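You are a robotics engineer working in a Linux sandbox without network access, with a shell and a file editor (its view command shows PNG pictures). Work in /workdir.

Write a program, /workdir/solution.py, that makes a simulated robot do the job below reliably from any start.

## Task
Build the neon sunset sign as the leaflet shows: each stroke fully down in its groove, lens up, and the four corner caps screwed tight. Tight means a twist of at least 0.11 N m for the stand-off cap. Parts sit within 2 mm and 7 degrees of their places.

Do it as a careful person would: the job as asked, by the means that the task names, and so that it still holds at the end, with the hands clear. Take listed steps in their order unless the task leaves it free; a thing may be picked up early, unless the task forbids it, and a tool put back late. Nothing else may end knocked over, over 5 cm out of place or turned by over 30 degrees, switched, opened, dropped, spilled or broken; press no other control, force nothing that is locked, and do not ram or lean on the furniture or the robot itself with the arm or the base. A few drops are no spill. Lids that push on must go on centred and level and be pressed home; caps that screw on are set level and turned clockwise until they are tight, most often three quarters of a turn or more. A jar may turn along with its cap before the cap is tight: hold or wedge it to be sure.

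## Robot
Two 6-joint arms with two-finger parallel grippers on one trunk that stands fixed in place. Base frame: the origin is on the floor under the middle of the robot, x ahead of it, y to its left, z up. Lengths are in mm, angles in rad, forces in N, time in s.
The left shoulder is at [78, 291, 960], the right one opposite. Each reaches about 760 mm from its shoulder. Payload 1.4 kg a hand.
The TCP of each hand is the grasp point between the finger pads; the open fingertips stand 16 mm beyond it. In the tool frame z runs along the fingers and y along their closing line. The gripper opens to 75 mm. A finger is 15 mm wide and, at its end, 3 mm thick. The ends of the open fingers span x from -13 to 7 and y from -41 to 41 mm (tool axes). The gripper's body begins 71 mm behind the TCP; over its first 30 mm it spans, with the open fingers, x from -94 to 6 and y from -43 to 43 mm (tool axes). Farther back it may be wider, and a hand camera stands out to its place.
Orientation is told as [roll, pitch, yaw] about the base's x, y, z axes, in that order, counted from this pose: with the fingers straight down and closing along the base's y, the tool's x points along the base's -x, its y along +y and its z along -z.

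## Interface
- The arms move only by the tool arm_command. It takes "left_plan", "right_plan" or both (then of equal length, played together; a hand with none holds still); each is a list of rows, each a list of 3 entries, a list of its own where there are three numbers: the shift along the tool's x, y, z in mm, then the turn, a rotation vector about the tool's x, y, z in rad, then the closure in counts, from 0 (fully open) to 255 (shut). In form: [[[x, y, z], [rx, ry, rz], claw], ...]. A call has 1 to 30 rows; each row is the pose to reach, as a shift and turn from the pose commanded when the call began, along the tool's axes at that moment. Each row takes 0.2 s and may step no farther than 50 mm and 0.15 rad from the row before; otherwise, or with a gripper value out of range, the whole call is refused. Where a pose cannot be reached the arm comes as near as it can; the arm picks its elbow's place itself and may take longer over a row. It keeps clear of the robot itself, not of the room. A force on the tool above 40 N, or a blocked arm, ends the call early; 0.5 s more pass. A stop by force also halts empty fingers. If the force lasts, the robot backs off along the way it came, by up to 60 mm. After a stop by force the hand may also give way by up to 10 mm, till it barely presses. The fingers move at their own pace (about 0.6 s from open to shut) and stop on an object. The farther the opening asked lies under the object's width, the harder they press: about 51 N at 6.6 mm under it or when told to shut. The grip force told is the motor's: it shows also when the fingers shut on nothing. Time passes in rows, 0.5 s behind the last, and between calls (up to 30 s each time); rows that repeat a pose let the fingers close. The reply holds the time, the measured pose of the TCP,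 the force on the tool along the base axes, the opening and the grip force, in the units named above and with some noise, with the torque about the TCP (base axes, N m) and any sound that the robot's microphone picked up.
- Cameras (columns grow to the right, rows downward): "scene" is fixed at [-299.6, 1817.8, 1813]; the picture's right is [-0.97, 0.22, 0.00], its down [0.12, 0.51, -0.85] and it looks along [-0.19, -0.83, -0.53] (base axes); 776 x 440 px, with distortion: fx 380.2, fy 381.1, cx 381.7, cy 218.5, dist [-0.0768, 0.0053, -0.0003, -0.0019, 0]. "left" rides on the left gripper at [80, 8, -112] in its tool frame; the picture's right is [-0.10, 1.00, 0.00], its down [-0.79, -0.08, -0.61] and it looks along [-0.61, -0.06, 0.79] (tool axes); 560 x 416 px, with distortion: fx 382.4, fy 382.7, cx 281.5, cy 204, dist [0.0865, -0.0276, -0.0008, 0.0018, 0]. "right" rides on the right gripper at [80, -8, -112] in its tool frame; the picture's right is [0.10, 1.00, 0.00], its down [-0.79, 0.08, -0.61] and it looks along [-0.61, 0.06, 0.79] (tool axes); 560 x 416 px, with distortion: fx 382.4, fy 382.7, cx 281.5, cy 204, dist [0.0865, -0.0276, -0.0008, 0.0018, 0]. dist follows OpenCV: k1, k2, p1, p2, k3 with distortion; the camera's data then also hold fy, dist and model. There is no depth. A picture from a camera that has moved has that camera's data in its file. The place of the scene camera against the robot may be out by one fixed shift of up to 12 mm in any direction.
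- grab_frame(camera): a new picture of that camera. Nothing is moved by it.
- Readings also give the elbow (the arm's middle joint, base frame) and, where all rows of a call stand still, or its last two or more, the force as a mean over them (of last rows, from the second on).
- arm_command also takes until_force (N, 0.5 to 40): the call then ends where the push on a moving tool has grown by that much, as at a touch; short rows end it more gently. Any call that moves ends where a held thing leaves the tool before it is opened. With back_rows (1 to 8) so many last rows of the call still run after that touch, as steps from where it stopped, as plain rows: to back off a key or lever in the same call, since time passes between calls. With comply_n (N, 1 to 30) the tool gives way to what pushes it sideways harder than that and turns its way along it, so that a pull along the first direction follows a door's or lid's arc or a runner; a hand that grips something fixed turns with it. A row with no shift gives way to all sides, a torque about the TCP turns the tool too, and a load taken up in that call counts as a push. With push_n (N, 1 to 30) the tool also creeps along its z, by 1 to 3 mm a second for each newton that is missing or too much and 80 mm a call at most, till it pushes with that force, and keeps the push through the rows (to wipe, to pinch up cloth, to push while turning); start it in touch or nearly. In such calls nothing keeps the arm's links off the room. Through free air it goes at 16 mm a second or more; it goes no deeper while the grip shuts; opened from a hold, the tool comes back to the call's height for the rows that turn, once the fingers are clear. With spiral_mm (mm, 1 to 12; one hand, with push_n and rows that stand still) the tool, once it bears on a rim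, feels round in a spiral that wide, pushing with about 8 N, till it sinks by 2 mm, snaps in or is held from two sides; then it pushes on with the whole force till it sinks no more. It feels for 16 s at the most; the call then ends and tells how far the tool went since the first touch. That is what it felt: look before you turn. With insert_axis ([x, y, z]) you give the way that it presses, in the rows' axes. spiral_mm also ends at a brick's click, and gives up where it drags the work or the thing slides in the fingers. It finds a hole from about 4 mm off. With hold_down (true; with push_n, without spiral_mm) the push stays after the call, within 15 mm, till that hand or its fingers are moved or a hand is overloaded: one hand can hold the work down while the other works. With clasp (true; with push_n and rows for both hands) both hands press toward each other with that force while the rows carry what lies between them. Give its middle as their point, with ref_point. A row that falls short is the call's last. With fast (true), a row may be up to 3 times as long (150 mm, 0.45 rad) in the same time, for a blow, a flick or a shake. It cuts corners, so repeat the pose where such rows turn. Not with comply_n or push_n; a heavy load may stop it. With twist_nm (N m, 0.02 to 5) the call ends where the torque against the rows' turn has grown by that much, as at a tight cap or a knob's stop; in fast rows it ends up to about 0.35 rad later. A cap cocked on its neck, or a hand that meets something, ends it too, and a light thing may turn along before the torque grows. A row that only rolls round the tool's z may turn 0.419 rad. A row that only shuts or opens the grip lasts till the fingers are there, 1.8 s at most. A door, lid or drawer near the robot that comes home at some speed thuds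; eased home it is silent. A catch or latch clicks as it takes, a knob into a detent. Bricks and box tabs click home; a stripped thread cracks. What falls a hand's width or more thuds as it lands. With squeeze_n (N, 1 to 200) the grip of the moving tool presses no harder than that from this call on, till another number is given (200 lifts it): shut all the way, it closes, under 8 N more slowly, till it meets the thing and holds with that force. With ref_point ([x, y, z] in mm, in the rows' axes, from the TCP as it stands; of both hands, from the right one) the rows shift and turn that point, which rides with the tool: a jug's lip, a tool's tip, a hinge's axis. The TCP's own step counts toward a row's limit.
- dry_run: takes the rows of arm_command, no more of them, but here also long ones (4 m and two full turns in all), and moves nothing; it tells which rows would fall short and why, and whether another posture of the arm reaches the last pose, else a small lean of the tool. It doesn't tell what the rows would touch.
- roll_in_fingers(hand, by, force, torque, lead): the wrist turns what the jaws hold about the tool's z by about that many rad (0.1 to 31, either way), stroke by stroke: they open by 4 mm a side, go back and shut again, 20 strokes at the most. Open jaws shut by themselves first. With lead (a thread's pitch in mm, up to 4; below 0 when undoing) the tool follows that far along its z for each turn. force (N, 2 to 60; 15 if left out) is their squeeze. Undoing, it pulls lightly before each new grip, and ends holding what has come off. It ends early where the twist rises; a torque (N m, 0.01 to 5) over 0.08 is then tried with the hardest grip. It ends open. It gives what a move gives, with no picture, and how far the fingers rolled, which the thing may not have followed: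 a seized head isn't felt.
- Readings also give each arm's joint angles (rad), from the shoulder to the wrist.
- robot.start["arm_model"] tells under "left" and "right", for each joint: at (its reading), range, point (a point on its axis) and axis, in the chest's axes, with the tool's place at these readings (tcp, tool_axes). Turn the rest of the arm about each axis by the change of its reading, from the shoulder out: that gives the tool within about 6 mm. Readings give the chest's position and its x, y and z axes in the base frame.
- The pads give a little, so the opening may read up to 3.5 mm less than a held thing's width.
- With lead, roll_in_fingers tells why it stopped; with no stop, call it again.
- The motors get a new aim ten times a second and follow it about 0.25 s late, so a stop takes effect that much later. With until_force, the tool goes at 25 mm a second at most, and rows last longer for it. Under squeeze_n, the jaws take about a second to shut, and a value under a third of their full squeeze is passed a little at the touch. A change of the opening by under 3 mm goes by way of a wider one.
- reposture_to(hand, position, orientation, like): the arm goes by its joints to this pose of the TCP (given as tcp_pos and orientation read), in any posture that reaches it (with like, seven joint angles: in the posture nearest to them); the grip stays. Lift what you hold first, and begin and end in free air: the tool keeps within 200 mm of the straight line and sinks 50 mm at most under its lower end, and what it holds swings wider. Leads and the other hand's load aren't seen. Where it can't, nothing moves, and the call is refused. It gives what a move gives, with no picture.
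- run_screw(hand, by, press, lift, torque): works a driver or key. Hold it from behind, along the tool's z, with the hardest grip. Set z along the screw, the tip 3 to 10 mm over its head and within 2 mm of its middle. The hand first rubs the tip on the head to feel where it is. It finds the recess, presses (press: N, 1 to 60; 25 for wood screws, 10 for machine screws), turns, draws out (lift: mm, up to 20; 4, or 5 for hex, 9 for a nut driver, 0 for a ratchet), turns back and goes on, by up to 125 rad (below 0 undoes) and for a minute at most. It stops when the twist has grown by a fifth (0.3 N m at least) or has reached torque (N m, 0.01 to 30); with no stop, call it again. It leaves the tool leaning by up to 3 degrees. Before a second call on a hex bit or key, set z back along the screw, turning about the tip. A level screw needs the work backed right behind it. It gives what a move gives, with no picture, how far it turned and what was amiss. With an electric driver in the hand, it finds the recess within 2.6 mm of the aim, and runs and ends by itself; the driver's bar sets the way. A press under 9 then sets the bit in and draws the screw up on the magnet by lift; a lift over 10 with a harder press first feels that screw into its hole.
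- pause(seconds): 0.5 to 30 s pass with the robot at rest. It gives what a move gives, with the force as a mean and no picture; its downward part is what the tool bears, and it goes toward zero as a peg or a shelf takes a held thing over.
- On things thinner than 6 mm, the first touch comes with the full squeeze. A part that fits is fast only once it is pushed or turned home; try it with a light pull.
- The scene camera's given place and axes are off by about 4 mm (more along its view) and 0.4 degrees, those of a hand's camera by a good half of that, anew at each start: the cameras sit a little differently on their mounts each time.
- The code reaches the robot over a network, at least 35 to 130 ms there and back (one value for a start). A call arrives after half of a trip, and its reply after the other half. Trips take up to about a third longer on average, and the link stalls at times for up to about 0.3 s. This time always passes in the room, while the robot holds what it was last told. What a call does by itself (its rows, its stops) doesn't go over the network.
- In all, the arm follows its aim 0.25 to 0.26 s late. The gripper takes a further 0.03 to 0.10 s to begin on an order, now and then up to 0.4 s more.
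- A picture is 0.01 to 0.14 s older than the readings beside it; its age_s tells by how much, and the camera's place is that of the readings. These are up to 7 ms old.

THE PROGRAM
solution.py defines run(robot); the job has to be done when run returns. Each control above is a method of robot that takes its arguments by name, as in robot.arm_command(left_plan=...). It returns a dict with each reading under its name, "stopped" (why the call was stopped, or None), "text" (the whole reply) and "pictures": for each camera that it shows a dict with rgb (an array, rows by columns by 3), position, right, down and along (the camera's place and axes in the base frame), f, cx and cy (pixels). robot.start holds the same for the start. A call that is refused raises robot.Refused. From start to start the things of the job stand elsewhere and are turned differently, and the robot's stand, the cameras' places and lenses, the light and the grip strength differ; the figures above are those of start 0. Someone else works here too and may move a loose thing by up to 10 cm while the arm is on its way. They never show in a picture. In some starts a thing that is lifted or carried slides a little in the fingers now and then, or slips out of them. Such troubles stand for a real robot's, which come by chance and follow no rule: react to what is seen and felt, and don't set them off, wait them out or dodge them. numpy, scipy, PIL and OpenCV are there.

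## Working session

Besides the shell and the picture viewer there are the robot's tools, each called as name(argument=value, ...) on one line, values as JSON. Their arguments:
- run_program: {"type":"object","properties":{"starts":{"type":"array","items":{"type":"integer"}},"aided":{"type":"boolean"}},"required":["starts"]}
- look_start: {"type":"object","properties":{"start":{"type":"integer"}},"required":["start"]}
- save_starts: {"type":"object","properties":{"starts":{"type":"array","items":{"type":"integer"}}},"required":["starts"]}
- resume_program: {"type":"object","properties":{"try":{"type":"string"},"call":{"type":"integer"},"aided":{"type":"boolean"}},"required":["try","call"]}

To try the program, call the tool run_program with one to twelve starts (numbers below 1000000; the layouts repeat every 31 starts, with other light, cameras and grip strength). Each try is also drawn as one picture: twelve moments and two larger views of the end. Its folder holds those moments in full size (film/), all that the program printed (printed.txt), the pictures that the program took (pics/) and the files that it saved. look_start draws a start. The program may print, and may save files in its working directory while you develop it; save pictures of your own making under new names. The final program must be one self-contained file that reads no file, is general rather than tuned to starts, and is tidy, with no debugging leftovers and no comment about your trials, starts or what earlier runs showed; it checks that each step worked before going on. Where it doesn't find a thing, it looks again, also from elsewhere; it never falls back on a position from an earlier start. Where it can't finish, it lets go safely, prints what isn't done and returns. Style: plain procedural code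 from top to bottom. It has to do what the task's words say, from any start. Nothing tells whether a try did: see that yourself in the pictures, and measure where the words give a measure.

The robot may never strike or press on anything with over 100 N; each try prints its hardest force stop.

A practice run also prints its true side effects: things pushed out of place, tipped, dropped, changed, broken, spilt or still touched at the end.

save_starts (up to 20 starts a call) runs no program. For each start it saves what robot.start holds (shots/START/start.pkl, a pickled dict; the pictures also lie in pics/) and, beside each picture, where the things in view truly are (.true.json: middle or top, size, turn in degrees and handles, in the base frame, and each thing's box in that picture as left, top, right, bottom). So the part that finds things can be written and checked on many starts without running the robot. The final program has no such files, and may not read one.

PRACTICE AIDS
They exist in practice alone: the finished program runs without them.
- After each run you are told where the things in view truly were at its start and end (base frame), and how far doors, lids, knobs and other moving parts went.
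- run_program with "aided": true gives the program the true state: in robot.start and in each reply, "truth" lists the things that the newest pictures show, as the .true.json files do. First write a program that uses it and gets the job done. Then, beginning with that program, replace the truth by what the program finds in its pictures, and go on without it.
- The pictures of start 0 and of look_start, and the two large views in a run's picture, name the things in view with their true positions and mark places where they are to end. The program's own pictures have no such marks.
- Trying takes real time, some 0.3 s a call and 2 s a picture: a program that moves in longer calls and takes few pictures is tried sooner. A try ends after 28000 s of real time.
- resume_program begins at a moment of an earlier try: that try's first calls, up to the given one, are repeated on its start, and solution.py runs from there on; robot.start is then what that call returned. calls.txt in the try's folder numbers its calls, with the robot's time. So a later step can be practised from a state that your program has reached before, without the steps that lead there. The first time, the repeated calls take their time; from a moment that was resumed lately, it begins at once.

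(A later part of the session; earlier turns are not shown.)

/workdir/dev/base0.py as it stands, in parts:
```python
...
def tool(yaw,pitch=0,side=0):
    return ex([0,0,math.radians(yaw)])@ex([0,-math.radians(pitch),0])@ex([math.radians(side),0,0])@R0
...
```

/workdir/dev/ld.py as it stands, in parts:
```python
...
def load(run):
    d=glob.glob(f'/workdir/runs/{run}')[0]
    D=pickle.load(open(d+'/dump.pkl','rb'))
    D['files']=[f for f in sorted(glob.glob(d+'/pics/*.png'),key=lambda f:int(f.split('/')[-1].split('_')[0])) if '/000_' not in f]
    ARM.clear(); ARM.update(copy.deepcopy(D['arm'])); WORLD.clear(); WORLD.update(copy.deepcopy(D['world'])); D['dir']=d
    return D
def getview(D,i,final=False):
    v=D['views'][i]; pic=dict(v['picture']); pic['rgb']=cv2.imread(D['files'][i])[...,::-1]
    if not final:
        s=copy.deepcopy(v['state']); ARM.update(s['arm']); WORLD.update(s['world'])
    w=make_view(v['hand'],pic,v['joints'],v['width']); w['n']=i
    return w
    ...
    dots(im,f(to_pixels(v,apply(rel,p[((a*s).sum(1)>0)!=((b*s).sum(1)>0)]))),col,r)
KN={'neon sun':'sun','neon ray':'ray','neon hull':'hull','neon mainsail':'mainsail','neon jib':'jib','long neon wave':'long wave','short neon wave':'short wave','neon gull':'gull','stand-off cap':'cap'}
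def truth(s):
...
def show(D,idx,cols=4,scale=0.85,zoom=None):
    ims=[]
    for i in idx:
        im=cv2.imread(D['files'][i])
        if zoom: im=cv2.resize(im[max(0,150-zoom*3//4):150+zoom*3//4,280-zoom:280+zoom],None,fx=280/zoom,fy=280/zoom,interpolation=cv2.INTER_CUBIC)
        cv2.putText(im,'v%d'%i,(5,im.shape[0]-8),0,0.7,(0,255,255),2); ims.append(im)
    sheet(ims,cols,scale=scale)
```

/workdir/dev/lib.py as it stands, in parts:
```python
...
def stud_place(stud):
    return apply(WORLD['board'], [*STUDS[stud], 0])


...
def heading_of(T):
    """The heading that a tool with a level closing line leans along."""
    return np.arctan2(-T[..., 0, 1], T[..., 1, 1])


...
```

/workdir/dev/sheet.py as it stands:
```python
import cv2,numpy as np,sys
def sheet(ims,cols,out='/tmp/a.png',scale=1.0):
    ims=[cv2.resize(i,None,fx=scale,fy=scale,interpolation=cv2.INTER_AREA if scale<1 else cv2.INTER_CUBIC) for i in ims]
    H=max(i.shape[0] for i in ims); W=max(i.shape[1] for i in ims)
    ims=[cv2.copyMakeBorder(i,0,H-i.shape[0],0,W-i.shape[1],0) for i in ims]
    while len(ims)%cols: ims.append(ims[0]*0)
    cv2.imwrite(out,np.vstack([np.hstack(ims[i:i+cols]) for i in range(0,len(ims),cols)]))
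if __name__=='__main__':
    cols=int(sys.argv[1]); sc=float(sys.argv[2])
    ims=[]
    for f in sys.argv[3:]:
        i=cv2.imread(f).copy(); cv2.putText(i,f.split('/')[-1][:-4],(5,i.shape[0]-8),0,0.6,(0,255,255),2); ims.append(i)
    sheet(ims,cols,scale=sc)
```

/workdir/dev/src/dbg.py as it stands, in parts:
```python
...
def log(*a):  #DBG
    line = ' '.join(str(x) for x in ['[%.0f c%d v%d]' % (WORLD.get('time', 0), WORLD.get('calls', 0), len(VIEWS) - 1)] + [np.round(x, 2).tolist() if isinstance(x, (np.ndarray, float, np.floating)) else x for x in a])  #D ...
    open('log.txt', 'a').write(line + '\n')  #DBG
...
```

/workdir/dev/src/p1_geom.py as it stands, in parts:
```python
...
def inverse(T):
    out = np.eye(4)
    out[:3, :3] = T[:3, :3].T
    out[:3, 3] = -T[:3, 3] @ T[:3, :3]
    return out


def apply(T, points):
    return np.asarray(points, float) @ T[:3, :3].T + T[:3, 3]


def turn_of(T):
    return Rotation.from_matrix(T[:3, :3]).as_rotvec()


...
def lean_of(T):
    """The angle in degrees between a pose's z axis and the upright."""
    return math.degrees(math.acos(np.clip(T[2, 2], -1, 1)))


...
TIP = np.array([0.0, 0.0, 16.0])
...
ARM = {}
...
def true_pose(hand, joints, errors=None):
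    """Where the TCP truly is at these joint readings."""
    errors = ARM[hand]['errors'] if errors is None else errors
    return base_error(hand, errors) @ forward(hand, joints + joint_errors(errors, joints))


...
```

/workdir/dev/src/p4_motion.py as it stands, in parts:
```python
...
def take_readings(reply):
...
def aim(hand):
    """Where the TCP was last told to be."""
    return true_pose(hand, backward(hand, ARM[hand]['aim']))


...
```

```bash
cd /workdir/runs; f(){ sed -n '/STUD/,$p' 016_start$1/log.txt | grep -v "settle\|refit\|  grip\|closed" | sed 's/np.float64//g; s/stand-off //g; s/STOPPED stopped in row/ST/; s/the commanded pose is now the measured one//; s/(the readings are from after the stop)//' | cut -c1-130; }; f 0 | awk '{ if ($4=="C") {printf "%s ", $5 $6 $7} else if ($4=="TURN") {printf "T:%s,%d,%s,w%s ", substr($5,1,1),$6,$8 $9 $10,$11} else print }' | head -70 | cut -c1-1100
```

```text
[793 c540 v143] STUD 2
[793 c540 v143] PLAN cap ('left', (4.0), [572.0, 273.0, 740.0], 'tilt', 29, 'skew', 0, '')
[810 c553 v147]   board [1.02, 1.04, -1.07] [0.04, 0.13, 0.28] 30 0.56
[812 c555 v148]   find_board None
[814 c557 v149]   board [0.85, 1.86, -1.09] [0.05, 0.17, 0.19] 27 0.49
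[816 c559 v150]   find_board None
[818 c561 v151]   board [0.68, 1.01, -0.82] [-0.02, 0.19, 0.28] 31 0.55
[-1.1,0.16,12.24] [0.68,-0.4,9.53] [4.28,-1.59,10.04] [4.09,0.88,9.6] [1.95,0.75,9.62] [832 c569 v152]   board [0.73, 1.15, -0.86] [-0.07, 0.2, 0.43] 38 0.69
[-0.61,-0.49,13.15] [-0.72,0.14,10.05] [4.75,-1.91,10.61] [4.75,-0.72,10.67] [2.11,-0.32,10.56] [847 c577 v153]   board [-0.44, 0.38, -0.56] [0.18, 0.16, -0.26] 28 0.52
[849 c579 v154]   find_board None
[851 c581 v155]   board [0.3, 1.56, -1.32] [-0.06, 0.16, 0.13] 37 0.67
[-1.63,-0.84,11.73] [-1.68,-0.19,9.75] [-2.08,-0.77,5.83] [-1.72,-0.57,5.51] [861 c589 v156]   board [2.37, -0.84, 0.41] [0.14, 0.13, -0.79] 32 0.75
[861 c589 v156]   cap height ((1.8822557526839319), (0.375)) ('cap', [606.0, 155.0, 782.0], -116.0, 0, [775.0, 789.0])
[861 c589 v156] TURNING 2 left [46.0, 64.0]
[864 c591 v157]   board [-0.83, -0.9, 1.49] [0.16, 0.29, -0.53] 38 0.59
[864 c591 v157]   cap ('cap', [606.0, 155.0, 782.0], -116.0, 0, [775.0, 789.0])
T:T,63,[9.51,1.47,10.51],w21.9 T:T,63,[12.24,-1.42,16.34],w22.3 T:T,63,[12.17,-0.85,13.1],w22.1 T:T,64,[11.49,0.99,13.93],w21.8 T:T,64,[13.62,-1.23,16.19],w21.6 T:T,64,[3.81,0.35,4.59],w21.9 T:T,64,[12.25,-1.11,15.5],w22.2 [930 c630 v158]   cap ('cap', [605.0, 157.0, 781.0], -135.0, 0, [774.0, 788.0])
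T:T,63,[13.21,-5.38,16.43],w21.9 T:T,63,[11.6,-1.62,14.73],w21.9 T:T,63,[10.48,-1.14,13.63],w21.8 T:T,62,[12.13,-9.99,18.69],w19.4 T:T,64,[9.86,-0.82,13.23],w22.0 T:T,64,[3.33,-1.41,6.01],w21.8 T:T,63,[10.38,-0.74,12.71],w21.4 [989 c666 v159]   cap ('cap', [607.0, 156.0, 780.0], -137.0, 0, [773.0, 787.0])
T:T,63,[1.39,-2.55,4.49],w21.9 T:T,63,[11.45,-2.49,14.43],w21.7 T:T,64,[10.68,-1.76,14.85],w21.6 T:T,63,[3.46,-0.89,6.39],w22.0 T:T,63,[7.98,-2.92,12.46],w21.8 T:T,63,[12.56,-6.02,18.7],w20.2 T:T,63,[9.65,-3.43,12.49],w21.4 [1055 c703 v160]   cap ('cap', [607.0, 157.0, 779.0], -143.0, 0, [772.0, 786.0])
T:T,63,[5.24,-3.07,9.75],w21.8 T:F,0,[0.08,1.25,-6.38],w0.1 [1071 c714 v161]   cap ('cap', [616.0, 152.0, 779.0], 161.0, 0, [772.0, 786.0])
T:F,0,[-0.4,1.4,-3.75],w0.0 [1078 c720 v162]   board [7.43, -4.19, 1.86] [-0.05, -0.15, -2.01] 32 0.43
[1078 c720 v162]   cap ('cap', [619.0, 151.0, 779.0], 161.0, 0, [772.0, 786.0])
T:F,0,[0.9,0.86,-1.26],w0.0 [1084 c726 v163]   cap ('cap', [619.0, 150.0, 779.0], 158.0, 0, [772.0, 786.0])
T:F,0,[-0.8,0.74,-0.6],w0.0 [1092 c734 v164]   cap height ((0.3868555783918737), (0.15)) ('cap', [621.0, 149.0, 779.0], 161.0, 0, [772.0, 786.0])
[1092 c734 v164] FAILED cap 2
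[1092 c734 v164] STUD 3
[1092 c734 v164] PLAN cap ('right', (1.9), [328.0, -222.0, 740.0], 'tilt', 15, 'skew', 0, '')
[1109 c745 v168]   board [2.99, 0.7, 0.14] [0.22, -0.15, -1.82] 46 0.36
[1110 c747 v169]   find_board (77, (0.5238095238095238), array([483.08752049,  33.63280819, 767.22195353]))
[1112 c749 v170]   board [0.67, 0.49, -0.71] [-0.02, 0.02, 0.2] 59 0.46
[1114 c751 v171]   find_board (82, (0.5774647887323944), array([490.7018755 ,  44.62105705, 749.94577108]))
[1117 c753 v172]   board [-4.21, 1.0, -0.9] [-0.03, 0.08, -0.45] 37 0.3
[0.29,-0.17,12.9] [-0.67,-0.07,1.54] [1.15,0.89,0.14] [1124 c760 v173]   board [-3.28, 0.26, -1.06] [-0.08, 0.1, -0.65] 39 0.31
[1124 c760 v173]   cap height ((2.5833695939600148), (0.8)) ('cap', [544.0, -128.0, 778.0], -6.0, 0, [771.0, 785.0])
[1124 c760 v173] TURNING 3 right [8.0, 148.97]
[1128 c762 v174]   board [0.58, 2.48, 0.67] [0.13, 0.15, 0.26] 18 0.09
[1128 c762 v174]   cap ('cap', [544.0, -128.0, 778.0], -6.0, 0, [771.0, 785.0])
T:T,148,[2.02,-1.73,2.08],w21.7 T:T,148,[-1.35,-1.68,-1.8],w22.0 T:T,148,[1.19,-1.92,3.36],w21.9 [1162 c778 v175]   cap ('cap', [540.0, -128.0, 778.0], -78.0, 0, [771.0, 785.0])
T:T,148,[-3.76,-1.97,-3.23],w21.4 T:T,148,[-0.64,-0.45,1.72],w21.7 T:T,148,[1.73,-1.6,2.05],w22.1 [1196 c793 v176]   cap ('cap', [542.0, -129.0, 778.0], -156.0, 0, [771.0, 785.0])
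T:T,148,[0.26,-3.32,2.75],w21.9 T:T,148,[0.67,-1.62,1.76],w21.9 T:T,148,[-0.07,-1.55,-0.45],w21.7 [1228 c807 v177]   cap ('cap', [542.0, -128.0, 778.0], 127.0, 0, [771.0, 785.0])
T:T,148,[1.04,-3.62,2.71],w21.8 T:T,149,[-0.32,-2.01,-0.56],w21.4 T:T,148,[-1.0,-1.54,-0.66],w21.9 [1262 c822 v178]   cap ('cap', [540.0, -129.0, 778.0], 57.0, 0, [771.0, 785.0])
T:T,148,[-2.82,-2.2,-1.19],w22.0 T:T,148,[-2.35,-1.16,-0.25],w21.7 T:T,148,[-1.52,-1.02,-0.58],w21.9 [1297 c838 v179]   cap ('cap', [543.0, -128.0, 778.0], -22.0, 0, [771.0, 785.0])
T:T,148,[-1.47,1.14,-2.53],w21.2 T:T,148,[-0.95,-3.54,0.05],w21.4 [1322 c850 v180]   board [2.26, 3.6, 0.62] [0.22, 0.19, 1.24] 15 0.07
[1322 c850 v180]   cap height ((-0.29290009459168687), (0.425)) ('cap', [542.0, -128.0, 778.0], 48.0, 0, [771.0, 785.0])
[1322 c850 v180] FAILED cap 3
[1322 c850 v180] STUD 0
[1322 c850 v180] PLAN cap ('left', (2.0), [331.0, -13.0, 740.0], 'tilt', 22, 'skew', 0, '')
[1340 c863 v184]   board [0.57, -0.42, 0.02] [0.02, 0.14, -0.17] 22 0.09
[1342 c865 v185]   find_board (260, (0.8240887480190174), array([482.15533296,  29.59600514, 772.42254765]))
[1344 c867 v186]   board [0.77, -1.01, 1.29] [0.11, 0.07, -0.16] 159 0.65
[-0.34,-0.23,9.53] [0.26,0.41,3.06] [0.33,0.2,2.93] [1351 c874 v187]   board [-0.34, -0.21, 0.49] [-0.08, -0.08, 0.11] 235 0.73
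[1351 c874 v187]   cap height ((3.1666003424293194), (0.75)) ('long neon wave', [446.0, 146.0, 774.0], -107.0, 0, [766.0, 781.0])
[1351 c874 v187] TURNING 0 left [0.0, 148.97]
[1355 c876 v188]   board [0.4, 1.26, -0.65] [-0.21, 0.13, 0.37] 88 0.96
[1355 c876 v188]   cap ('long neon wave', [446.0, 146.0, 774.0], -107.0, 0, [766.0, 781.0])
T:T,148,[-0.41,-0.39,-0.44],w21.7 T:T,148,[-0.43,0.27,1.5],w21.8 T:T,148,[-0.5,0.0,0.56],w21.4 [1389 c892 v189]   board [-0.03, 0.34, 0.38] [-0.18, -0.05, -0.14] 74 0.95
[1389 c892 v189]   cap ('cap', [424.0, 209.0, 781.0], 166.0, 0, [774.0, 788.0])
T:T,148,[0.3,0.73,1.88],w21.7 T:T,148,[0.34,1.89,2.11],w21.4 T:T,148,[0.27,-0.0,-0.33],w21.6 [1427 c908 v190]   board [0.14, -0.88, 0.47] [-0.2, -0.05, 0.07] 62 0.82
[1427 c908 v190]   cap ('cap', [423.0, 209.0, 780.0], 77.0, 0, [773.0, 787.0])
T:T,148,[0.58,-1.19,1.7],w21.7 T:T,148,[0.11,0.0,0.91],w21.7 T:T,148,[0.28,-1.5,4.04],w21.7 [1463 c923 v191]   board [0.13, 0.57, -0.17] [-0.1, -0.02, -0.01] 70 0.9
[1463 c923 v191]   cap ('cap', [424.0, 209.0, 778.0], -12.0, 0, [771.0, 785.0])
[1470 c926 v191] TEXT stopped in row 16 (left hand): the torque grew by the amount asked; 
[1470 c926 v191] ST 16 (left hand): the torque grew by the amount asked; 
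T:F,97,[2.28,-0.68,0.88],w21.6 [1477 c931 v191] TEXT stopped in row 2 (left hand): the torque grew by the amount asked; 
[1477 c931 v191] ST 2 (left hand): the torque grew by the amount asked; 
T:F,2,[0.68,1.18,1.82],w21.5 [1479 c934 v192]   board [-1.02, -1.04, -0.58] [0.0, 0.2, -0.24] 93 0.97
[1479 c934 v192]   cap height ((-0.4033561464422064), (0.75)) ('long neon wave', [446.0, 146.0, 774.0], -107.0, 0, [766.0, 781.0])
[1479 c934 v192] STUD 1
[1479 c934 v192] PLAN cap None
[1479 c934 v192] FAILED cap 1
```

```bash
cd /workdir/dev; cat src/p2_board.py
```

```text
# ---------------------------------------------------------------- pictures

def make_view(hand, picture, joints, width):
    """A hand camera's picture with its lens and with the camera's pose by the calibration."""
    rgb = np.ascontiguousarray(picture['rgb'])
    view = {
        'hand': hand, 'joints': joints, 'width': width, 'rgb': rgb,
        'smooth': cv2.GaussianBlur(rgb.astype(np.float32), (0, 0), 0.6),
        'lens': np.array([[picture['f'], 0, picture['cx']],
                          [0, picture.get('fy', picture['f']), picture['cy']], [0, 0, 1]]),
        'dist': np.array(picture.get('dist', np.zeros(5)), float),
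        'camera': true_pose(hand, joints) @ true_mount(hand),
    }
    view['free'] = free_of_hand(view)
    return view


def to_pixels(view, points):
    """The pixels of points that are given in the camera's frame."""
    depth = np.maximum(points[..., 2], 1e-3)
    x, y = points[..., 0] / depth, points[..., 1] / depth
    k1, k2, p1, p2, k3 = view['dist']
    r2 = np.minimum(x * x + y * y, 2.0)
    radial = 1 + r2 * (k1 + r2 * (k2 + r2 * k3))
    x, y = np.clip(x, -5, 5), np.clip(y, -5, 5)
    lens = view['lens']
    return np.stack([lens[0, 0] * (x * radial + 2 * p1 * x * y + p2 * (r2 + 2 * x * x)) + lens[0, 2],
                     lens[1, 1] * (y * radial + p1 * (r2 + 2 * y * y) + 2 * p2 * x * y) + lens[1, 2]], -1)


def project(view, points, camera=None):
    return to_pixels(view, apply(inverse(view['camera'] if camera is None else camera), points))


def on_level(view, pixels, height):
    """Where the lines of sight through these pixels meet the level at this height."""
    flat = cv2.undistortPoints(np.asarray(pixels, float).reshape(-1, 1, 2), view['lens'], view['dist'])
    sight = np.c_[flat[:, 0], np.ones(len(flat))] @ view['camera'][:3, :3].T
    eye = view['camera'][:3, 3]
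    return eye + sight * ((height - eye[2]) / np.minimum(sight[:, 2], -1e-3))[:, None]


def at_pixels(mask, pixels):
    """A mask's values at these pixels; False outside of the picture."""
    x, y = np.rint(pixels[..., 0]).astype(int), np.rint(pixels[..., 1]).astype(int)
    inside = (x >= 0) & (y >= 0) & (x < mask.shape[1]) & (y < mask.shape[0])
    return inside & (mask[np.clip(y, 0, mask.shape[0] - 1), np.clip(x, 0, mask.shape[1] - 1)] > 0)


def sample(image, pixels):
    """A picture's values at a two-dimensional array of pixels."""
    pixels = pixels.astype(np.float32)
    return cv2.remap(image, pixels[..., 0], pixels[..., 1], cv2.INTER_LINEAR, borderMode=cv2.BORDER_REPLICATE)


def fill_hull(mask, pixels):
    cv2.fillConvexPoly(mask, cv2.convexHull(np.int32(np.rint(pixels * 16))), 1, shift=4)


# A finger's cross-sections from its tip back: z, front x, back x, thickness.
FINGER = np.array([[16, 5.7, -5, 3.0], [-3, 5.7, -19, 5.5], [-18, 5.7, -30, 10.5], [-45, 6, -55, 21.0],
                   [-62, 6, -80, 25.0], [-72, 6, -94, 25.0]])
BODY_ROW = 320


def finger_points(width, side):
    return np.array([[[x, side * (0.507 * width + y), z] for x in (front, back) for y in (0, thick)]
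                     for z, front, back, thick in FINGER])


def free_of_hand(view):
    """The pixels that the hand itself doesn't hide."""
    hidden = np.zeros(view['rgb'].shape[:2], np.uint8)
    for side in (1, -1):
        pixels = project(view, finger_points(view['width'], side), true_mount(view['hand']))
        for near, far in zip(pixels, pixels[1:]):
            fill_hull(hidden, np.vstack([near, far]))
    hidden[BODY_ROW:] = 1
    margin = 7 if len(ARM[view['hand']]['sights']) >= 5 else 21
    free = 1 - cv2.dilate(hidden, np.ones((margin, margin), np.uint8))
    free[:2], free[:, :2], free[:, -2:] = 0, 0, 0
    return free


def peaks(strength, offsets, reach):
    """For each row of edge strengths the offset of the best edge, and that edge's strength."""
    best = np.argmax(strength * np.exp(-0.5 * (offsets / reach) ** 2), 1)
    inner = (best > 0) & (best < len(offsets) - 1)
    best, rows = np.clip(best, 1, len(offsets) - 2), np.arange(len(best))
    before, top, after = strength[rows, best - 1], strength[rows, best], strength[rows, best + 1]
    fine = np.clip(0.5 * (before - after) / np.minimum(before - 2 * top + after, -1e-6), -1, 1)
    return offsets[best] + fine * (offsets[1] - offsets[0]), top * inner


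def robust_step(jacobian, misses, scale, stiffness=0.0, pull=0.0):
    """A least-squares step that disregards outliers, and the information behind it."""
    step = np.zeros(jacobian.shape[1])
    for _ in range(5):
        weights = 1 / (1 + ((misses + jacobian @ step) / scale) ** 2)
        information = jacobian.T @ (weights[:, None] * jacobian)
        step = -np.linalg.solve(information + stiffness + 1e-6 * np.eye(len(step)),
                                jacobian.T @ (weights * misses) + pull)
    return step, information


def edge_jacobian(view, relative, points, normals):
    """How pixels move along their normals as the points' frame shifts and turns in itself."""
    base = to_pixels(view, apply(relative, points))
    steps = np.diag([0.1] * 3 + [0.001] * 3)
    moved = [to_pixels(view, apply(relative @ pose(s[:3], s[3:]), points)) for s in steps]
    return np.stack([((m - base) * normals).sum(1) / s.sum() for m, s in zip(moved, steps)], 1)


# ---------------------------------------------------------------- the board

def measure_board(view, relative, reach, free):
    """Board edges in the picture: their points, pixel normals and how far off they lie."""
    eye = inverse(relative)[:3, 3]
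    slope = ((eye[:2] - EDGE_POINTS) * EDGE_NORMALS).sum(1) / eye[2]
    groove = EDGE_OWNERS >= 0
    # Of a groove's bright floor the near rim and the far wall's foot are seen.
    points = np.c_[EDGE_POINTS, np.where(groove & (slope < 0), -GROOVE_DEPTH, 0.0)]
    seen = np.where(groove, np.abs(slope) * GROOVE_DEPTH < 2 * GROOVE_HALF_WIDTH - 2.5, slope < 0)
    seen &= ~np.isin(EDGE_OWNERS, list(WORLD['filled'])) & (apply(relative, points)[:, 2] > 30)
    pixels = to_pixels(view, apply(relative, points))
    seen &= at_pixels(free, pixels)
    if seen.sum() < 5:
        return None
    points, pixels, outward = points[seen], pixels[seen], np.c_[EDGE_NORMALS[seen], np.zeros(seen.sum())]
    tangents = to_pixels(view, apply(relative, points + np.cross(outward, [0, 0, 0.5]))) - pixels
    normals = unit(tangents[:, ::-1] * [1, -1])
    normals *= np.sign(((to_pixels(view, apply(relative, points + 0.5 * outward)) - pixels) * normals).sum(1))[:, None]
    offsets = np.arange(-reach - 1, reach + 1.01, 0.5)
    profile = sample(view['smooth'], pixels[:, None] + normals[:, None] * offsets[:, None]).mean(2)
    fall = (profile[:, :-2] - profile[:, 2:]) * np.where(groove[seen], 1, -1)[:, None]
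    off, strength = peaks(fall, offsets[1:-1], reach)
    found = strength > 5
    return points[found], normals[found], off[found], seen.sum()


ANYWHERE = np.diag([0.002] * 3 + [100.0] * 3)


def fit_board(view, relative, reaches=(8, 5, 3, 2, 2), free=None, stiffness=None):
    """Refines the board's pose in the camera's frame by its edges and its strokes; None if unseen."""
    free = view['free'] if free is None else free
    bare, moved = free.copy(), np.zeros(6)
    for groove in WORLD['filled']:
        bare[silhouette(view, GROOVES[groove][0], view['camera'] @ relative @ seat_of(groove), 3) > 0] = 0
    for reach in reaches:
        found = [measure_board(view, relative, reach, bare)]
        for groove in WORLD['filled']:
            seat = seat_of(groove)
            edges = measure_thing(view, GROOVES[groove][0], relative @ seat, reach, free, sunk=True)
            found.append(edges and (apply(seat, edges[0][::2]), edges[1][::2], edges[2][::2], edges[3] / 2))
        found = [edges for edges in found if edges]
        if sum(len(edges[0]) for edges in found) < 20:
            return None
        points, normals, off = (np.concatenate([edges[k] for edges in found]) for k in range(3))
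        jacobian = edge_jacobian(view, relative, points, normals)
        step, information = robust_step(jacobian, -off, max(reach / 5, 0.6), ANYWHERE if stiffness is None else stiffness,
                                        0 if stiffness is None else stiffness @ moved)
        relative, moved = relative @ pose(step[:3], step[3:]), moved + step
    hits = int((np.abs(jacobian @ step - off) < 0.8).sum())
    return {'relative': relative, 'information': information, 'hits': hits,
            'share': hits / sum(edges[3] for edges in found)}


def groove_template(yaw):
    image = np.zeros((140, 140), np.float32)
    for groove, (kind, *_) in enumerate(GROOVES):
        line = apply(pose(turn=(0, 0, yaw)) @ seat_of(groove), MESHES[kind][:, 5])[:, :2]
        cv2.polylines(image, [np.int32((line + 210) / 3 * 8)], False, 1, 2, shift=3)
    image = cv2.GaussianBlur(image, (0, 0), 1.2)
    return image - cv2.GaussianBlur(image, (0, 0), 4)


def search_board(view, middle, span, yaws):
    """Looks for the grooves' pattern within span of a place, at these yaws."""
    run = np.arange(-span - 210, span + 210, 3.0)
    x, y = np.meshgrid(middle[0] + run, middle[1] + run)
    begun = bool(WORLD['filled'])
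    pixels = project(view, np.dstack([x, y, np.full_like(x, BOARD_Z + 3 * begun)]))
    above = (np.max if begun else np.min)(sample(view['smooth'], pixels), 2)
    ground = cv2.morphologyEx(above, cv2.MORPH_OPEN, np.ones((6 + 2 * begun,) * 2, np.uint8))
    ridges = np.clip((above - ground) / (ground + 10), 0, 0.8) * at_pixels(view['free'], pixels)
    guesses = []
    for yaw in yaws:
        _, score, _, (col, row) = cv2.minMaxLoc(
            cv2.matchTemplate(ridges.astype(np.float32), groove_template(yaw), cv2.TM_CCORR))
        guesses.append((score, x[0, col] + 210, y[row, 0] + 210, yaw))
    fits = [fit_board(view, inverse(view['camera']) @ flat_pose(x, y, BOARD_Z, yaw), (12, 10, 8, 6, 4, 3, 2, 2))
            for _, x, y, yaw in sorted(guesses, reverse=True)[:6]]
    return max(filter(sound_fit, fits), key=lambda fit: fit['hits'], default=None)


def sound_fit(fit):
    return fit is not None and fit['hits'] >= 60 and fit['share'] > 0.5


# ---------------------------------------------------------------- calibration

def record_board(view, fit):
    """Keeps a sight of the board for the calibration."""
    middle = apply(inverse(fit['relative']) @ inverse(MOUNT[view['hand']]), TIP)
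    carry = np.eye(6)
    carry[:3, 3:] = -np.cross(np.eye(3), middle)
    spread = (carry @ np.linalg.inv(fit['information'] / 0.5 ** 2 + 1e-6 * np.eye(6)) @ carry.T
              + np.diag([0.6 ** 2] * 3 + [0.002 ** 2] * 3))
    ARM[view['hand']]['sights'].append({'joints': view['joints'], 'relative': fit['relative'] @ pose(middle),
                                        'middle': middle, 'whiten': np.linalg.inv(np.linalg.cholesky(spread))})


def stacked(records):
    return {key: np.array([record[key] for record in records]) for key in records[0]} if records else None


def softened(misses, scale):
    return (misses / (1 + (misses ** 2).sum(1, keepdims=True) / scale) ** 0.25).ravel()


def calibrate(marks=()):
    """Fits both arms' errors and the board's place to the sights of the board and of loose things."""
    count = len(ERROR_SPREAD)
    sights = {hand: stacked(ARM[hand]['sights']) for hand in HANDS}
    marks = {hand: stacked([mark for mark in marks if mark['hand'] == hand]) for hand in HANDS}

    def misses(x):
        from_board = inverse(flat_pose(x[-3], x[-2], BOARD_Z, x[-1] / 200))
        out, places, things = [x[:-3]], [], []
        for hand, errors in zip(HANDS, x[:-3].reshape(2, count) * ERROR_SPREAD):
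            mount = true_mount(hand, errors)
            if sights[hand]:
                gap = from_board @ true_pose(hand, sights[hand]['joints'], errors) @ mount @ sights[hand]['relative']
                miss = np.c_[gap[:, :3, 3] - sights[hand]['middle'], Rotation.from_matrix(gap[:, :3, :3]).as_rotvec()]
                out.append(softened(np.einsum('nij,nj->ni', sights[hand]['whiten'], miss), 40))
            if marks[hand]:
                cameras = true_pose(hand, marks[hand]['joints'], errors) @ mount
                eyes, lines = cameras[:, :3, 3], np.einsum('nij,nj->ni', cameras[:, :3, :3], marks[hand]['line'])
                places += list(eyes + lines * ((marks[hand]['height'] - eyes[:, 2]) / lines[:, 2])[:, None])
                things += list(marks[hand]['thing'])
        if places:
            same = np.equal.outer(things, things)
            out.append(softened((places - same @ places / same.sum(1)[:, None])[:, :2] / 1.2, 6))
        return np.concatenate(out)

    board = WORLD['board']
    start = np.r_[ARM['left']['errors'] / ERROR_SPREAD, ARM['right']['errors'] / ERROR_SPREAD,
                  board[:2, 3], 200 * yaw_of(board)]
    x = least_squares(misses, start, max_nfev=8).x
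    for hand, errors in zip(HANDS, x[:-3].reshape(2, count) * ERROR_SPREAD):
        ARM[hand]['errors'] = errors
    WORLD['board'] = flat_pose(x[-3], x[-2], BOARD_Z, x[-1] / 200)
    WORLD['misses'] = misses(x)  #DBG
```

```bash
cd /workdir/dev; cat > t.py <<'E'
from ld import *
D=load('016_start0')
show(D,[147,151,157,158,168,172,184,140,141],3,0.8)
E
python3 t.py
```

```text
(no output)
```

View /tmp/a.png

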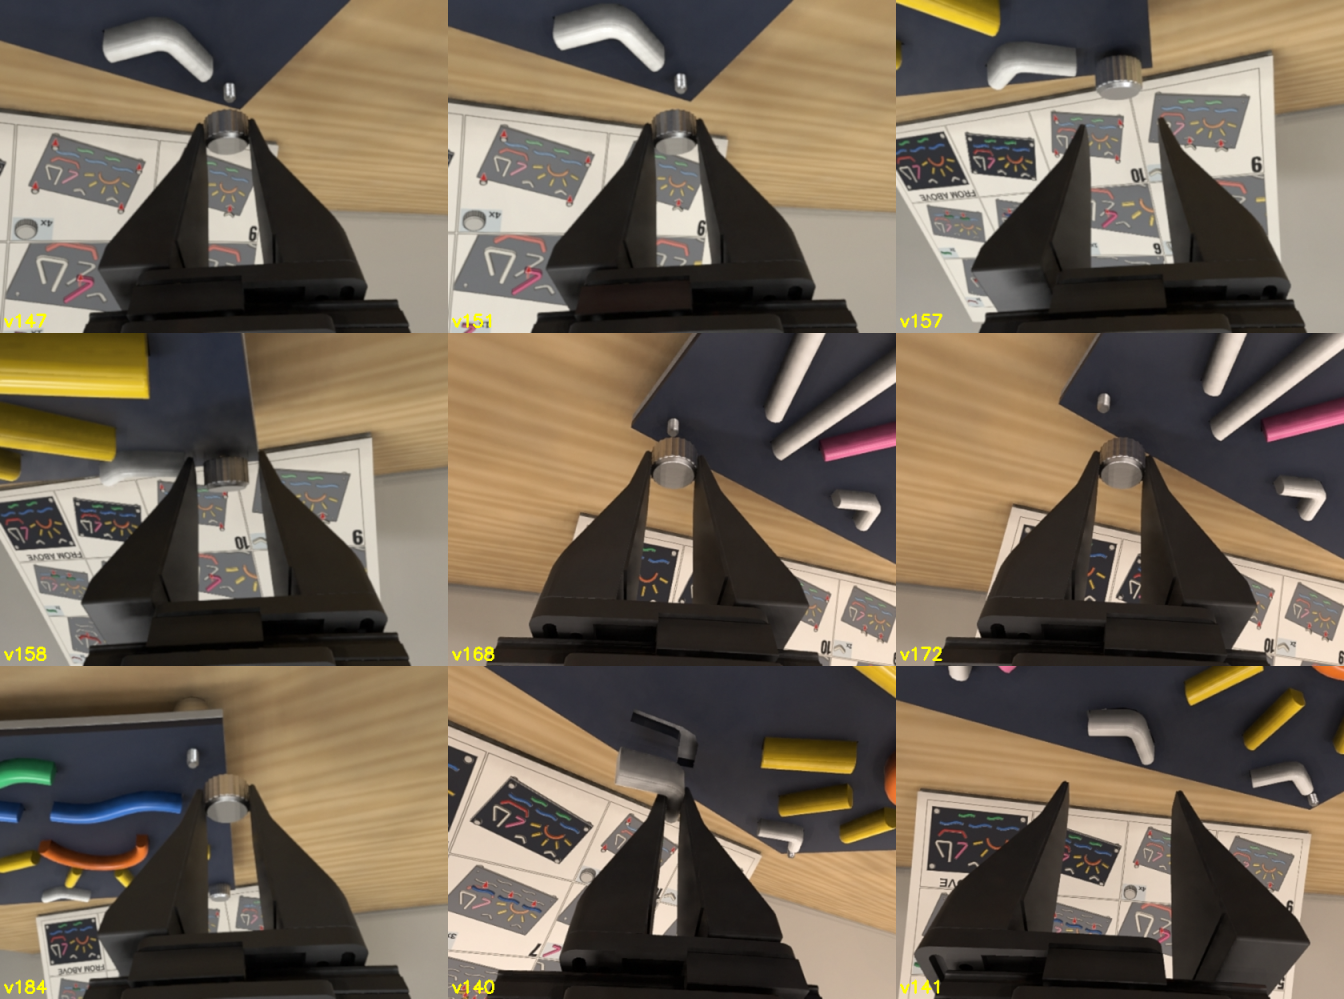

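```bash
cd /workdir/dev; cat > t.py <<'E'
from ld import *
D=load('016_start0')
getview(D,157)
P=stud_place(2)
for i,(tag,r,aims) in enumerate(D['trace']):
    if 861<r['t']<895:
        take_readings(r); ARM['left']['aim']=aims['left']
        T=tool('left');A=aim('left')
        print(tag,r['t'],(apply(T,TIP)-P).round(1),(apply(A,TIP)-P).round(1),'dturn',np.degrees(turn_of(A@inverse(T))).round(1),'head',round(math.degrees(heading_of(T))),'F',r['left_force'],'w',r['left_width'],np.round(ARM['left']['joints'],2))
E
python3 t.py; cd ../runs;  f(){ sed -n '/STUD/,$p' 016_start$1/log.txt | grep -v "settle\|refit\|  grip\|closed\|  board\|  cap (\|TEXT" | sed 's/np.float64//g; s/stand-off //g; s/STOPPED stopped in row/ST/; s/the commanded pose is now the measured one//; s/(the readings are from after the stop)//; s/the torque grew by the amount asked//' | cut -c1-130 | awk '{ if ($4=="C") {printf "%s ", $5 $6 $7} else if ($4=="TURN") {printf "%s%d,z%d ", substr($5,1,1),$6,$10} else if ($4=="ST") {printf "ST "} else print }'; }; for s in 2 5 6; do echo == $s; f $s | cut -c1-420; done
```

```text
drive 861.4 [-3.9 -1.2 49.6] [-2.4 -1.3 54.5] dturn [-0.1 -0.4  0.1] head 18 F [8.9, -3.2, -0.1] w 30.3 [0.3  1.08 0.8  0.9  1.85 0.65]
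drive 864.1 [ 0.5 -1.1 37.7] [-0.   0.  36.6] dturn [-0.1 -0.1  0. ] head -19 F [1.4, 0.1, -0.2] w 34.3 [0.23 0.8  1.56 0.03 1.5  0.02]
drive 865.6 [ 1.  -1.1 17.8] [-0.8 -0.9 13. ] dturn [-0.1  0.3  0. ] head -19 F [4.7, -1.3, -1.2] w 34.3 [ 0.23  0.84  1.58 -0.04  1.5   0.02]
drive 866.8 [ 0.  -1.1 14.1] [-2.5 -0.7  8.8] dturn [-0.1  0.7  0. ] head -19 F [-0.1, -0.2, 0.7] w 34.3 [ 0.23  0.84  1.59 -0.06  1.5   0.02]
drive 868.0 [-0.4 -1.9 14.1] [-2.5 -0.7  8.8] dturn [-0.   0.7 -0. ] head -19 F [-0.3, 0.6, 1.0] w 21.9 [ 0.23  0.84  1.59 -0.06  1.5   0.02]
drive 871.5 [-10.3  -2.4   2.5] [-0.8 -0.9 13. ] dturn [-0.7 -2.5 -0.1] head -83 F [-6.9, -0.4, -0.6] w 21.9 [ 0.08  1.34  0.55  1.12  0.79 -1.18]
drive 872.5 [-3.2 -1.1 11.4] [-0.8 -0.9 13. ] dturn [-0.3 -0.6 -0.2] head -83 F [0.7, 0.2, 1.0] w 30.7 [ 0.07  1.32  0.56  1.09  0.78 -1.19]
drive 874.1 [ 1.3  0.3 19.1] [-0.8 -0.9 13. ] dturn [0.4 1.1 0.2] head -19 F [-2.0, 0.8, 2.2] w 30.7 [ 0.22  0.83  1.6  -0.07  1.49  0.01]
drive 875.2 [-2.3 -1.6 10.9] [-2.7 -2.   7.6] dturn [0.2 0.6 0.2] head -19 F [-1.3, 0.1, 0.1] w 30.7 [ 0.23  0.85  1.58 -0.04  1.5   0.02]
drive 876.4 [-2.6 -1.7 10.8] [-2.7 -2.   7.6] dturn [0.3 0.3 0.2] head -19 F [-2.5, 0.8, -0.5] w 22.3 [ 0.23  0.85  1.58 -0.03  1.5   0.02]
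drive 880.2 [-13.1   0.5  -3.3] [-0.8 -0.9 13. ] dturn [-1.2 -3.   0. ] head -83 F [7.5, 0.3, -3.2] w 22.3 [ 0.08  1.34  0.56  1.12  0.79 -1.19]
drive 881.2 [-0.9 -1.5 13. ] [-0.8 -0.9 13. ] dturn [-0.7  0.2 -0. ] head -83 F [-5.2, -0.7, 0.9] w 31.0 [ 0.08  1.32  0.55  1.09  0.79 -1.19]
drive 882.7 [ 1.  -1.3 16.7] [-0.8 -0.9 13. ] dturn [0.6 1.  0.3] head -19 F [1.2, -0.2, 0.5] w 31.0 [ 0.23  0.83  1.6  -0.07  1.49  0.02]
drive 883.9 [ 0.5  0.3 15.1] [-2.5 -0.5  9.7] dturn [0.4 0.9 0.1] head -19 F [0.0, 0.4, 0.6] w 31.0 [ 0.23  0.84  1.58 -0.04  1.5   0.02]
drive 884.9 [-1.6 -1.8 14.3] [-2.5 -0.5  9.7] dturn [0.5 0.5 0.3] head -19 F [-1.4, 1.4, 0.2] w 22.1 [ 0.23  0.84  1.58 -0.03  1.5   0.02]
drive 888.2 [-13.   -0.   -0.1] [-0.8 -0.9 13. ] dturn [-0.9 -3.2 -0.1] head -83 F [-11.6, -1.6, -1.2] w 22.1 [ 0.08  1.34  0.55  1.13  0.79 -1.19]
drive 889.2 [-1.5 -1.  12.3] [-0.8 -0.9 13. ] dturn [-0.6  0.1 -0.2] head -83 F [3.1, -1.3, -0.4] w 31.1 [ 0.08  1.31  0.57  1.08  0.79 -1.19]
drive 890.9 [-2.1  2.1 16.2] [-0.8 -0.9 13. ] dturn [ 0.   0.4 -0. ] head -19 F [1.8, 1.6, 0.3] w 30.8 [ 0.23  0.83  1.6  -0.06  1.5   0.01]
drive 892.0 [ 1.5 -3.5 14.3] [ 0.3 -3.6 10.2] dturn [0.2 0.8 0.3] head -19 F [-2.2, 0.8, 1.4] w 31.0 [ 0.23  0.85  1.58 -0.05  1.5   0.02]
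drive 893.2 [ 0.6 -2.4 13.6] [-1.7 -1.3  9.1] dturn [0.4 0.7 0.3] head -19 F [0.5, -0.4, 0.8] w 31.0 [ 0.23  0.85  1.57 -0.04  1.5   0.02]
drive 894.9 [ 0.9 -1.8 13.5] [-1.7 -1.3  9.1] dturn [0.4 0.6 0.1] head -19 F [-0.2, 0.8, -0.1] w 22.0 [ 0.23  0.85  1.57 -0.04  1.5   0.02]
== 2
[1219 c810 v196] STUD 2
[1219 c810 v196] PLAN cap ('left', (3.5), [399.0, 197.0, 740.0], 'tilt', 22, 'skew', 0, '')
[1240 c825 v201]   find_board (232, (0.5941101152368758), array([467.21975039, -14.2294594 , 773.40918209]))
[1244 c829 v203]   find_board (321, (0.6715481171548117), array([493.93361686, -22.76164484, 795.88993904]))
[-8.23,1.49,1.35] [-22.23,6.19,-21.96] [-0.76,-0.43,-9.6] [1254 c838 v205]   cap height None ('cap', [611.0, 136.0, 747.0], 76.0, 0, [740.0, 754.0])
[1254 c838 v205] TURNING 2 left [50.0, 72.0]
F0,z1 F0,z0 F0,z0 F0,z0 [1289 c869 v210]   cap height ((2.928204449832947), (0.075)) ('neon gull', [571.0, 102.0, 774.0], -84.0, 0, [766.0, 781.0])
[1289 c869 v210] FAILED cap 2
[1289 c869 v210] STUD 3
[1289 c869 v210] PLAN cap ('right', (1.9), [480.0, -240.0, 740.0], 'tilt', 22, 'skew', 0, '')
[1310 c885 v215]   find_board None
[1314 c889 v217]   find_board None
[12.88,1.59,6.02] [-0.87,-0.05,-6.39] [0.5,1.71,-6.38] [1323 c898 v219]   cap height ((4.524543683359752), (0.125)) ('cap', [617.0, -173.0, 747.0], -38.0, 0, [740.0, 754.0])
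[1323 c898 v219] TURNING 3 right [29.0, 148.97]
F0,z-3 ST F0,z3 ST F0,z2 F0,z0 ST [1355 c928 v224]   cap height ((-1.5496259277019817), (0.175)) ('neon mainsail', [519.0, -128.0, 774.0], -92.0, 0, [766.0, 781.0])
[1355 c928 v224] FAILED cap 3
[1355 c928 v224] STUD 0
[1355 c928 v224] PLAN cap ('right', (2.2), [384.0, -222.0, 740.0], 'tilt', 22, 'skew', 0, '')
[1376 c944 v229]   find_board (126, (0.9064748201438849), array([464.69281709,  -7.53519527, 774.51029764]))
[-1.74,-1.11,13.27] [-2.38,-0.43,12.24] [0.74,0.74,8.01] [0.33,1.33,8.6] [0.45,1.3,8.29] [-1.21,-1.61,4.69] [-1.09,-1.23,3.68] [-0.64,-0.82,2.73] [1400 c961 v232]   cap height ((3.550889726410219), (0.4)) ('long neon wave', [413.0, 91.0, 774.0], -91.0, 0, [766.0, 781.0])
[1400 c961 v232] TURNING 0 right [22.0, 148.97]
T148,z-1 T148,z-6 T148,z-4 T148,z-12 T148,z-5 F0,z-11 F0,z-11 F0,z-11 F0,z-11 [1509 c1022 v238]   cap height None ('long neon wave', [415.0, 95.0, 774.0], -91.0, 0, [766.0, 781.0])
[1509 c1022 v238] FAILED cap 0
[1509 c1022 v238] STUD 1
[1509 c1022 v238] PLAN cap ('right', (1.7), [336.0, -228.0, 740.0], 'tilt', 0, 'skew', 0, '')
[-0.63,0.35,11.3] [-1.06,-0.21,3.28] [-1.07,-0.23,2.75] [1528 c1039 v243]   cap height ((0.8144154376939241), (0.725)) ('long neon wave', [411.0, -104.0, 774.0], -91.0, 0, [766.0, 781.0]
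[1528 c1039 v243] TURNING 1 right [0.0, 148.97]
T148,z0 T148,z2 T148,z2 T148,z2 T148,z2 T148,z2 T148,z2 T148,z1 T148,z1 ST F106,z2 ST F13,z2 [1644 c1091 v248]   cap height ((-0.8269239633840471), (0.975)) ('cap', [368.0, -155.0, 778.0], 161.0, 0, [771.0, 785.0])
== 5
[978 c659 v178] STUD 3
[978 c659 v178] PLAN cap ('right', (2.5), [225.0, -186.0, 740.0], 'tilt', -8, 'skew', 0, '')
[995 c674 v183]   find_board None
[999 c678 v185]   find_board None
[-1.32,-0.75,10.9] [0.12,0.11,6.59] [-0.27,-0.65,3.79] [1008 c687 v187]   cap height ((5.096323392866793), (0.525)) ('cap', [491.0, -199.0, 782.0], 150.0, 0, [775.0, 789.0])
[1008 c687 v187] TURNING 3 right [0.0, 148.97]
T148,z-3 T148,z0 T148,z0 T148,z0 T148,z0 T148,z0 T148,z0 T148,z0 T148,z0 T148,z1 ST F103,z0 ST F11,z2 [1146 c751 v192]   cap height ((-0.8555475661759147), (1.0)) ('cap', [489.0, -199.0, 778.0], 3.0, 0, [771.0, 785.0])
[1146 c751 v192] STUD 2
[1146 c751 v192] PLAN cap ('left', (2.2), [277.0, 353.0, 740.0], 'tilt', 0, 'skew', 0, '')
[-1.38,0.98,11.1] [-1.3,1.12,9.07] [0.35,1.83,4.11] [0.75,2.1,4.2] [1176 c772 v197]   cap height ((3.6998021246985218), (0.75)) ('cap', [469.0, 106.0, 782.0], -136.0, 0, [775.0, 789.0])
[1176 c772 v197] TURNING 2 left [29.0, 108.0]
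T107,z-3 T107,z1 T107,z0 T107,z3 T108,z0 T107,z2 T107,z2 T107,z2 T107,z0 T107,z3 T107,z0 T107,z1 T107,z0 ST F71,z0 ST F9,z0 [1326 c850 v202]   cap height ((-0.2418776742956652), (0.675)) ('neon gull', [453.0, 67.0, 774.0], -78.0, 0, [766.0, 781.0])
[1326 c850 v202] STUD 1
[1326 c850 v202] PLAN cap ('left', (5.1), [231.0, -28.0, 740.0], 'tilt', 29, 'skew', 0, '')
[1342 c863 v204] PLAN cap None
[1342 c863 v204] FAILED cap 1
[1342 c863 v204] STUD 0
[1342 c863 v204] PLAN cap None
[1342 c863 v204] FAILED cap 0
== 6
[1045 c685 v177] STUD 3
[1045 c685 v177] PLAN cap ('right', (2.2), [278.0, -59.0, 740.0], 'tilt', 22, 'skew', 0, '')
[0.01,1.41,11.58] [1.22,-0.62,7.15] [0.41,-0.29,3.36] [1068 c701 v182]   cap height ((3.707357693365225), (0.95)) ('neon mainsail', [571.0, -222.0, 774.0], -88.0, 0, [766.0, 781.0])
[1068 c701 v182] TURNING 3 right [35.0, 136.0]
T135,z-17 [1083 c707 v183] STOPPED None
F0,z-7 ST F22,z6 F0,z0 F0,z5 [1123 c740 v187]   cap height ((0.9646634325906689), (0.15)) ('neon mainsail', [586.0, -217.0, 774.0], -85.0, 0, [766.0, 781.0])
[1123 c740 v187] FAILED cap 3
[1123 c740 v187] STUD 2
[1123 c740 v187] PLAN cap ('left', (4.7), [269.0, -194.0, 740.0], 'tilt', 35, 'skew', 0, '')
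[1143 c753 v192]   find_board (228, (0.6112600536193029), array([ 520.30679636, -109.50393023,  771.36314518]))
[1148 c757 v194]   find_board (254, (0.7394468704512372), array([ 521.31613585, -109.21224704,  770.77885738]))
[-0.44,-0.51,11.14] [0.26,0.08,8.54] [1.69,-2.06,5.53] [2.4,-1.23,4.75] [1161 c767 v196]   cap height ((3.7435102918558414), (0.725)) ('neon gull', [612.0, 17.0, 774.0], -77.0, 0, [766.0, 781.0])
[1161 c767 v196] TURNING 2 left [46.0, 76.0]
T75,z0 T75,z-3 T76,z0 T75,z-1 T75,z1 T75,z-3 T75,z-6 T75,z-4 T75,z-8 T75,z-5 T76,z-4 T75,z-8 T75,z-10 T76,z-5 T75,z-8 T76,z-10 T75,z-6 T75,z-2 T75,z-9 T75,z-8 ST F6,z-2 ST F2,z0 [1380 c885 v201]   cap height ((5.570979764796675), (0.125)) ('neon gull', [617.0, 18.0, 774.0], -78.0, 0, [766.0, 781.0])
[1380 c885 v201] STUD 1
[1380 c885 v201] PLAN cap ('right', (1.6), [345.0, -181.0, 740.0], 'tilt', 0, 'skew', 0, '')
[-0.35,0.25,9.84] [0.25,-0.34,3.38] [0.28,-0.29,2.85] [1408 c907 v206]   cap height ((4.609435201119709), (0.475)) ('long neon wave', [481.0, -204.0, 774.0], 94.0, 0, [766.0, 781.0])
[1408 c907 v206] TURNING 1 right [0.0, 148.97]
T148,z0 T148,z2 T148,z3 T147,z4 T148,z1 T148,z3 T148,z1 T148,z0 T148,z1 ST F107,z2 ST F14,z2 [1538 c965 v211]   cap height ((-0.2922390664825798), (0.925)) ('long neon wave', [478.0, -203.0, 774.0], 93.0, 0, [766.0, 781.0])
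[1538 c965 v211] STUD 0
[1538 c965 v211] PLAN cap ('left', (2.3), [266.0, -242.0, 740.0], 'tilt', 29, 'skew', 0, '')
[-0.9,0.66,8.9] [-1.23,0.87,3.71] [-1.04,1.02,3.2] [1564 c984 v216]   cap height ((3.172530952502939), (0.8)) ('long neon wave', [466.0, -3.0, 774.0], 93.0, 0, [766.0, 781.0])
[1564 c984 v216] TURNING 0 left [0.0, 148.97]
T148,z0 T148,z1 T148,z0 T148,z2 T148,z1 T148,z2 T148,z1 T148,z2 T148,z2 ST F106,z2 ST F15,z1 [1710 c1045 v221]   cap height ((-0.932553817248845), (0.675)) ('long neon wave', [467.0, -4.0, 774.0], 93.0, 0, [766.0, 781.0])
```

```bash
cd /workdir/dev; cat > t.py <<'E'
from ld import *
import sys
rows=[]
for s in (0,2,4,5,6,7):
    D=load('016_start%d'%s)
    vs=[int(re.match(r'\[\d+ c\d+ v(\d+)',l).group(1)) for l in open(D['dir']+'/log.txt') if ']   board' in l and float(l.split()[-1])>0.6 and int(l.split()[-2])>70]
    for i in vs:
        if i+1>=len(D['views']): continue
        v=D['views'][i]; st=D['views'][i+1]['state']; ARM.update(st['arm']); B=st['world']['board']
        T=true_pose(v['hand'],v['joints']); p=apply(inverse(B),apply(T,TIP)); q=apply(B,[p[0],p[1],0])
        if abs(B[2,3]-770)<1e-6 or p[2]>90: continue
        rows.append([s,i,v['hand']=='left',q[2]-770,lean_of(B),*v['joints']])
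R=np.array(rows,float); print(len(R),'z err: mean/std',R[:,3].mean(),R[:,3].std())
print(R[np.argsort(-abs(R[:,3]))[:14]].round(2))
print(np.percentile(R[:,5:],[0,5,50,95,100],axis=0).round(2))
print(R[np.argsort(-abs(R[:,10]))[:10]].round(2))
E
python3 t.py
```

```text
222 z err: mean/std 0.6211090600707302 0.6519333954703498
[[  2.    60.     0.     4.17   0.27   0.62   1.17   0.55   1.09   1.48  -0.32]
 [  2.    92.     0.     3.47   1.06   0.39   1.03   0.81   1.22   1.55  -0.03]
 [  2.   196.     0.     3.11   0.49   0.59   1.07   0.74   0.91   1.86   0.71]
 [  2.    59.     0.     2.38   0.13   0.84   1.3    0.58   1.15   1.98  -1.66]
 [  2.    55.     0.     2.27   0.1    0.63   1.06   0.75   0.81   1.36  -0.46]
 [  6.   216.     1.     2.23   0.18   0.6    0.45   1.89   0.27   1.55   0.02]
 [  2.   176.     0.     2.14   0.2    0.89   0.74   1.31   0.83   1.75   0.87]
 [  4.    43.     1.     2.09   0.21   0.75   0.87   1.27   0.91   2.08   1.43]
 [  2.    87.     1.     1.96   0.18   0.87   1.     0.87   0.91   1.88   0.77]
 [  2.   246.     0.     1.92   0.33   0.59   0.49   1.99   0.57   1.55  -1.19]
 [  0.   187.     1.     1.78   0.03   0.23   0.37   2.     0.43   1.54   0.05]
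 [  2.    49.     0.     1.6    0.33   0.76   0.96   1.18   0.23   1.66   0.1 ]
 [  6.   219.     1.     1.54   0.56   0.51   0.87   1.34   0.92   1.55   1.23]
 [  2.   181.     1.     1.54   0.08   0.88   0.75   1.32   0.84   1.74   0.79]]
[[ 0.02  0.11  0.44  0.15  0.84 -1.84]
 [ 0.22  0.37  0.71  0.42  1.27 -1.33]
 [ 0.51  0.81  1.33  0.82  1.59  0.19]
 [ 0.91  1.11  2.    1.19  1.84  1.26]
 [ 1.07  1.34  2.28  1.47  2.14  1.91]]
[[  0.    36.     1.    -0.5    0.22   0.34   1.34   0.44   1.47   1.3    1.91]
 [  7.    43.     1.     1.23   0.23   0.61   1.08   0.9    1.14   1.7   -1.84]
 [  7.    53.     0.     0.62   0.12   0.64   1.08   0.9    1.11   1.71  -1.81]
 [  4.    75.     0.     0.32   0.17   0.21   0.4    2.09   0.58   1.65   1.75]
 [  6.    38.     1.     0.08   0.08   0.35   1.14   0.84   1.11   1.25   1.7 ]
 [  5.   147.     0.     1.17   0.36   0.33   0.24   2.28   0.57   1.05  -1.68]
 [  2.    68.     0.     0.58   0.23   0.4    0.94   1.28   0.75   1.13   1.68]
 [  6.   101.     0.     0.59   0.3    0.02   0.68   1.67   0.65   0.84  -1.66]
 [  2.    59.     0.     2.38   0.13   0.84   1.3    0.58   1.15   1.98  -1.66]
 [  0.    78.     0.     0.88   0.27   0.44   1.05   0.96   1.08   1.44   1.66]]
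```

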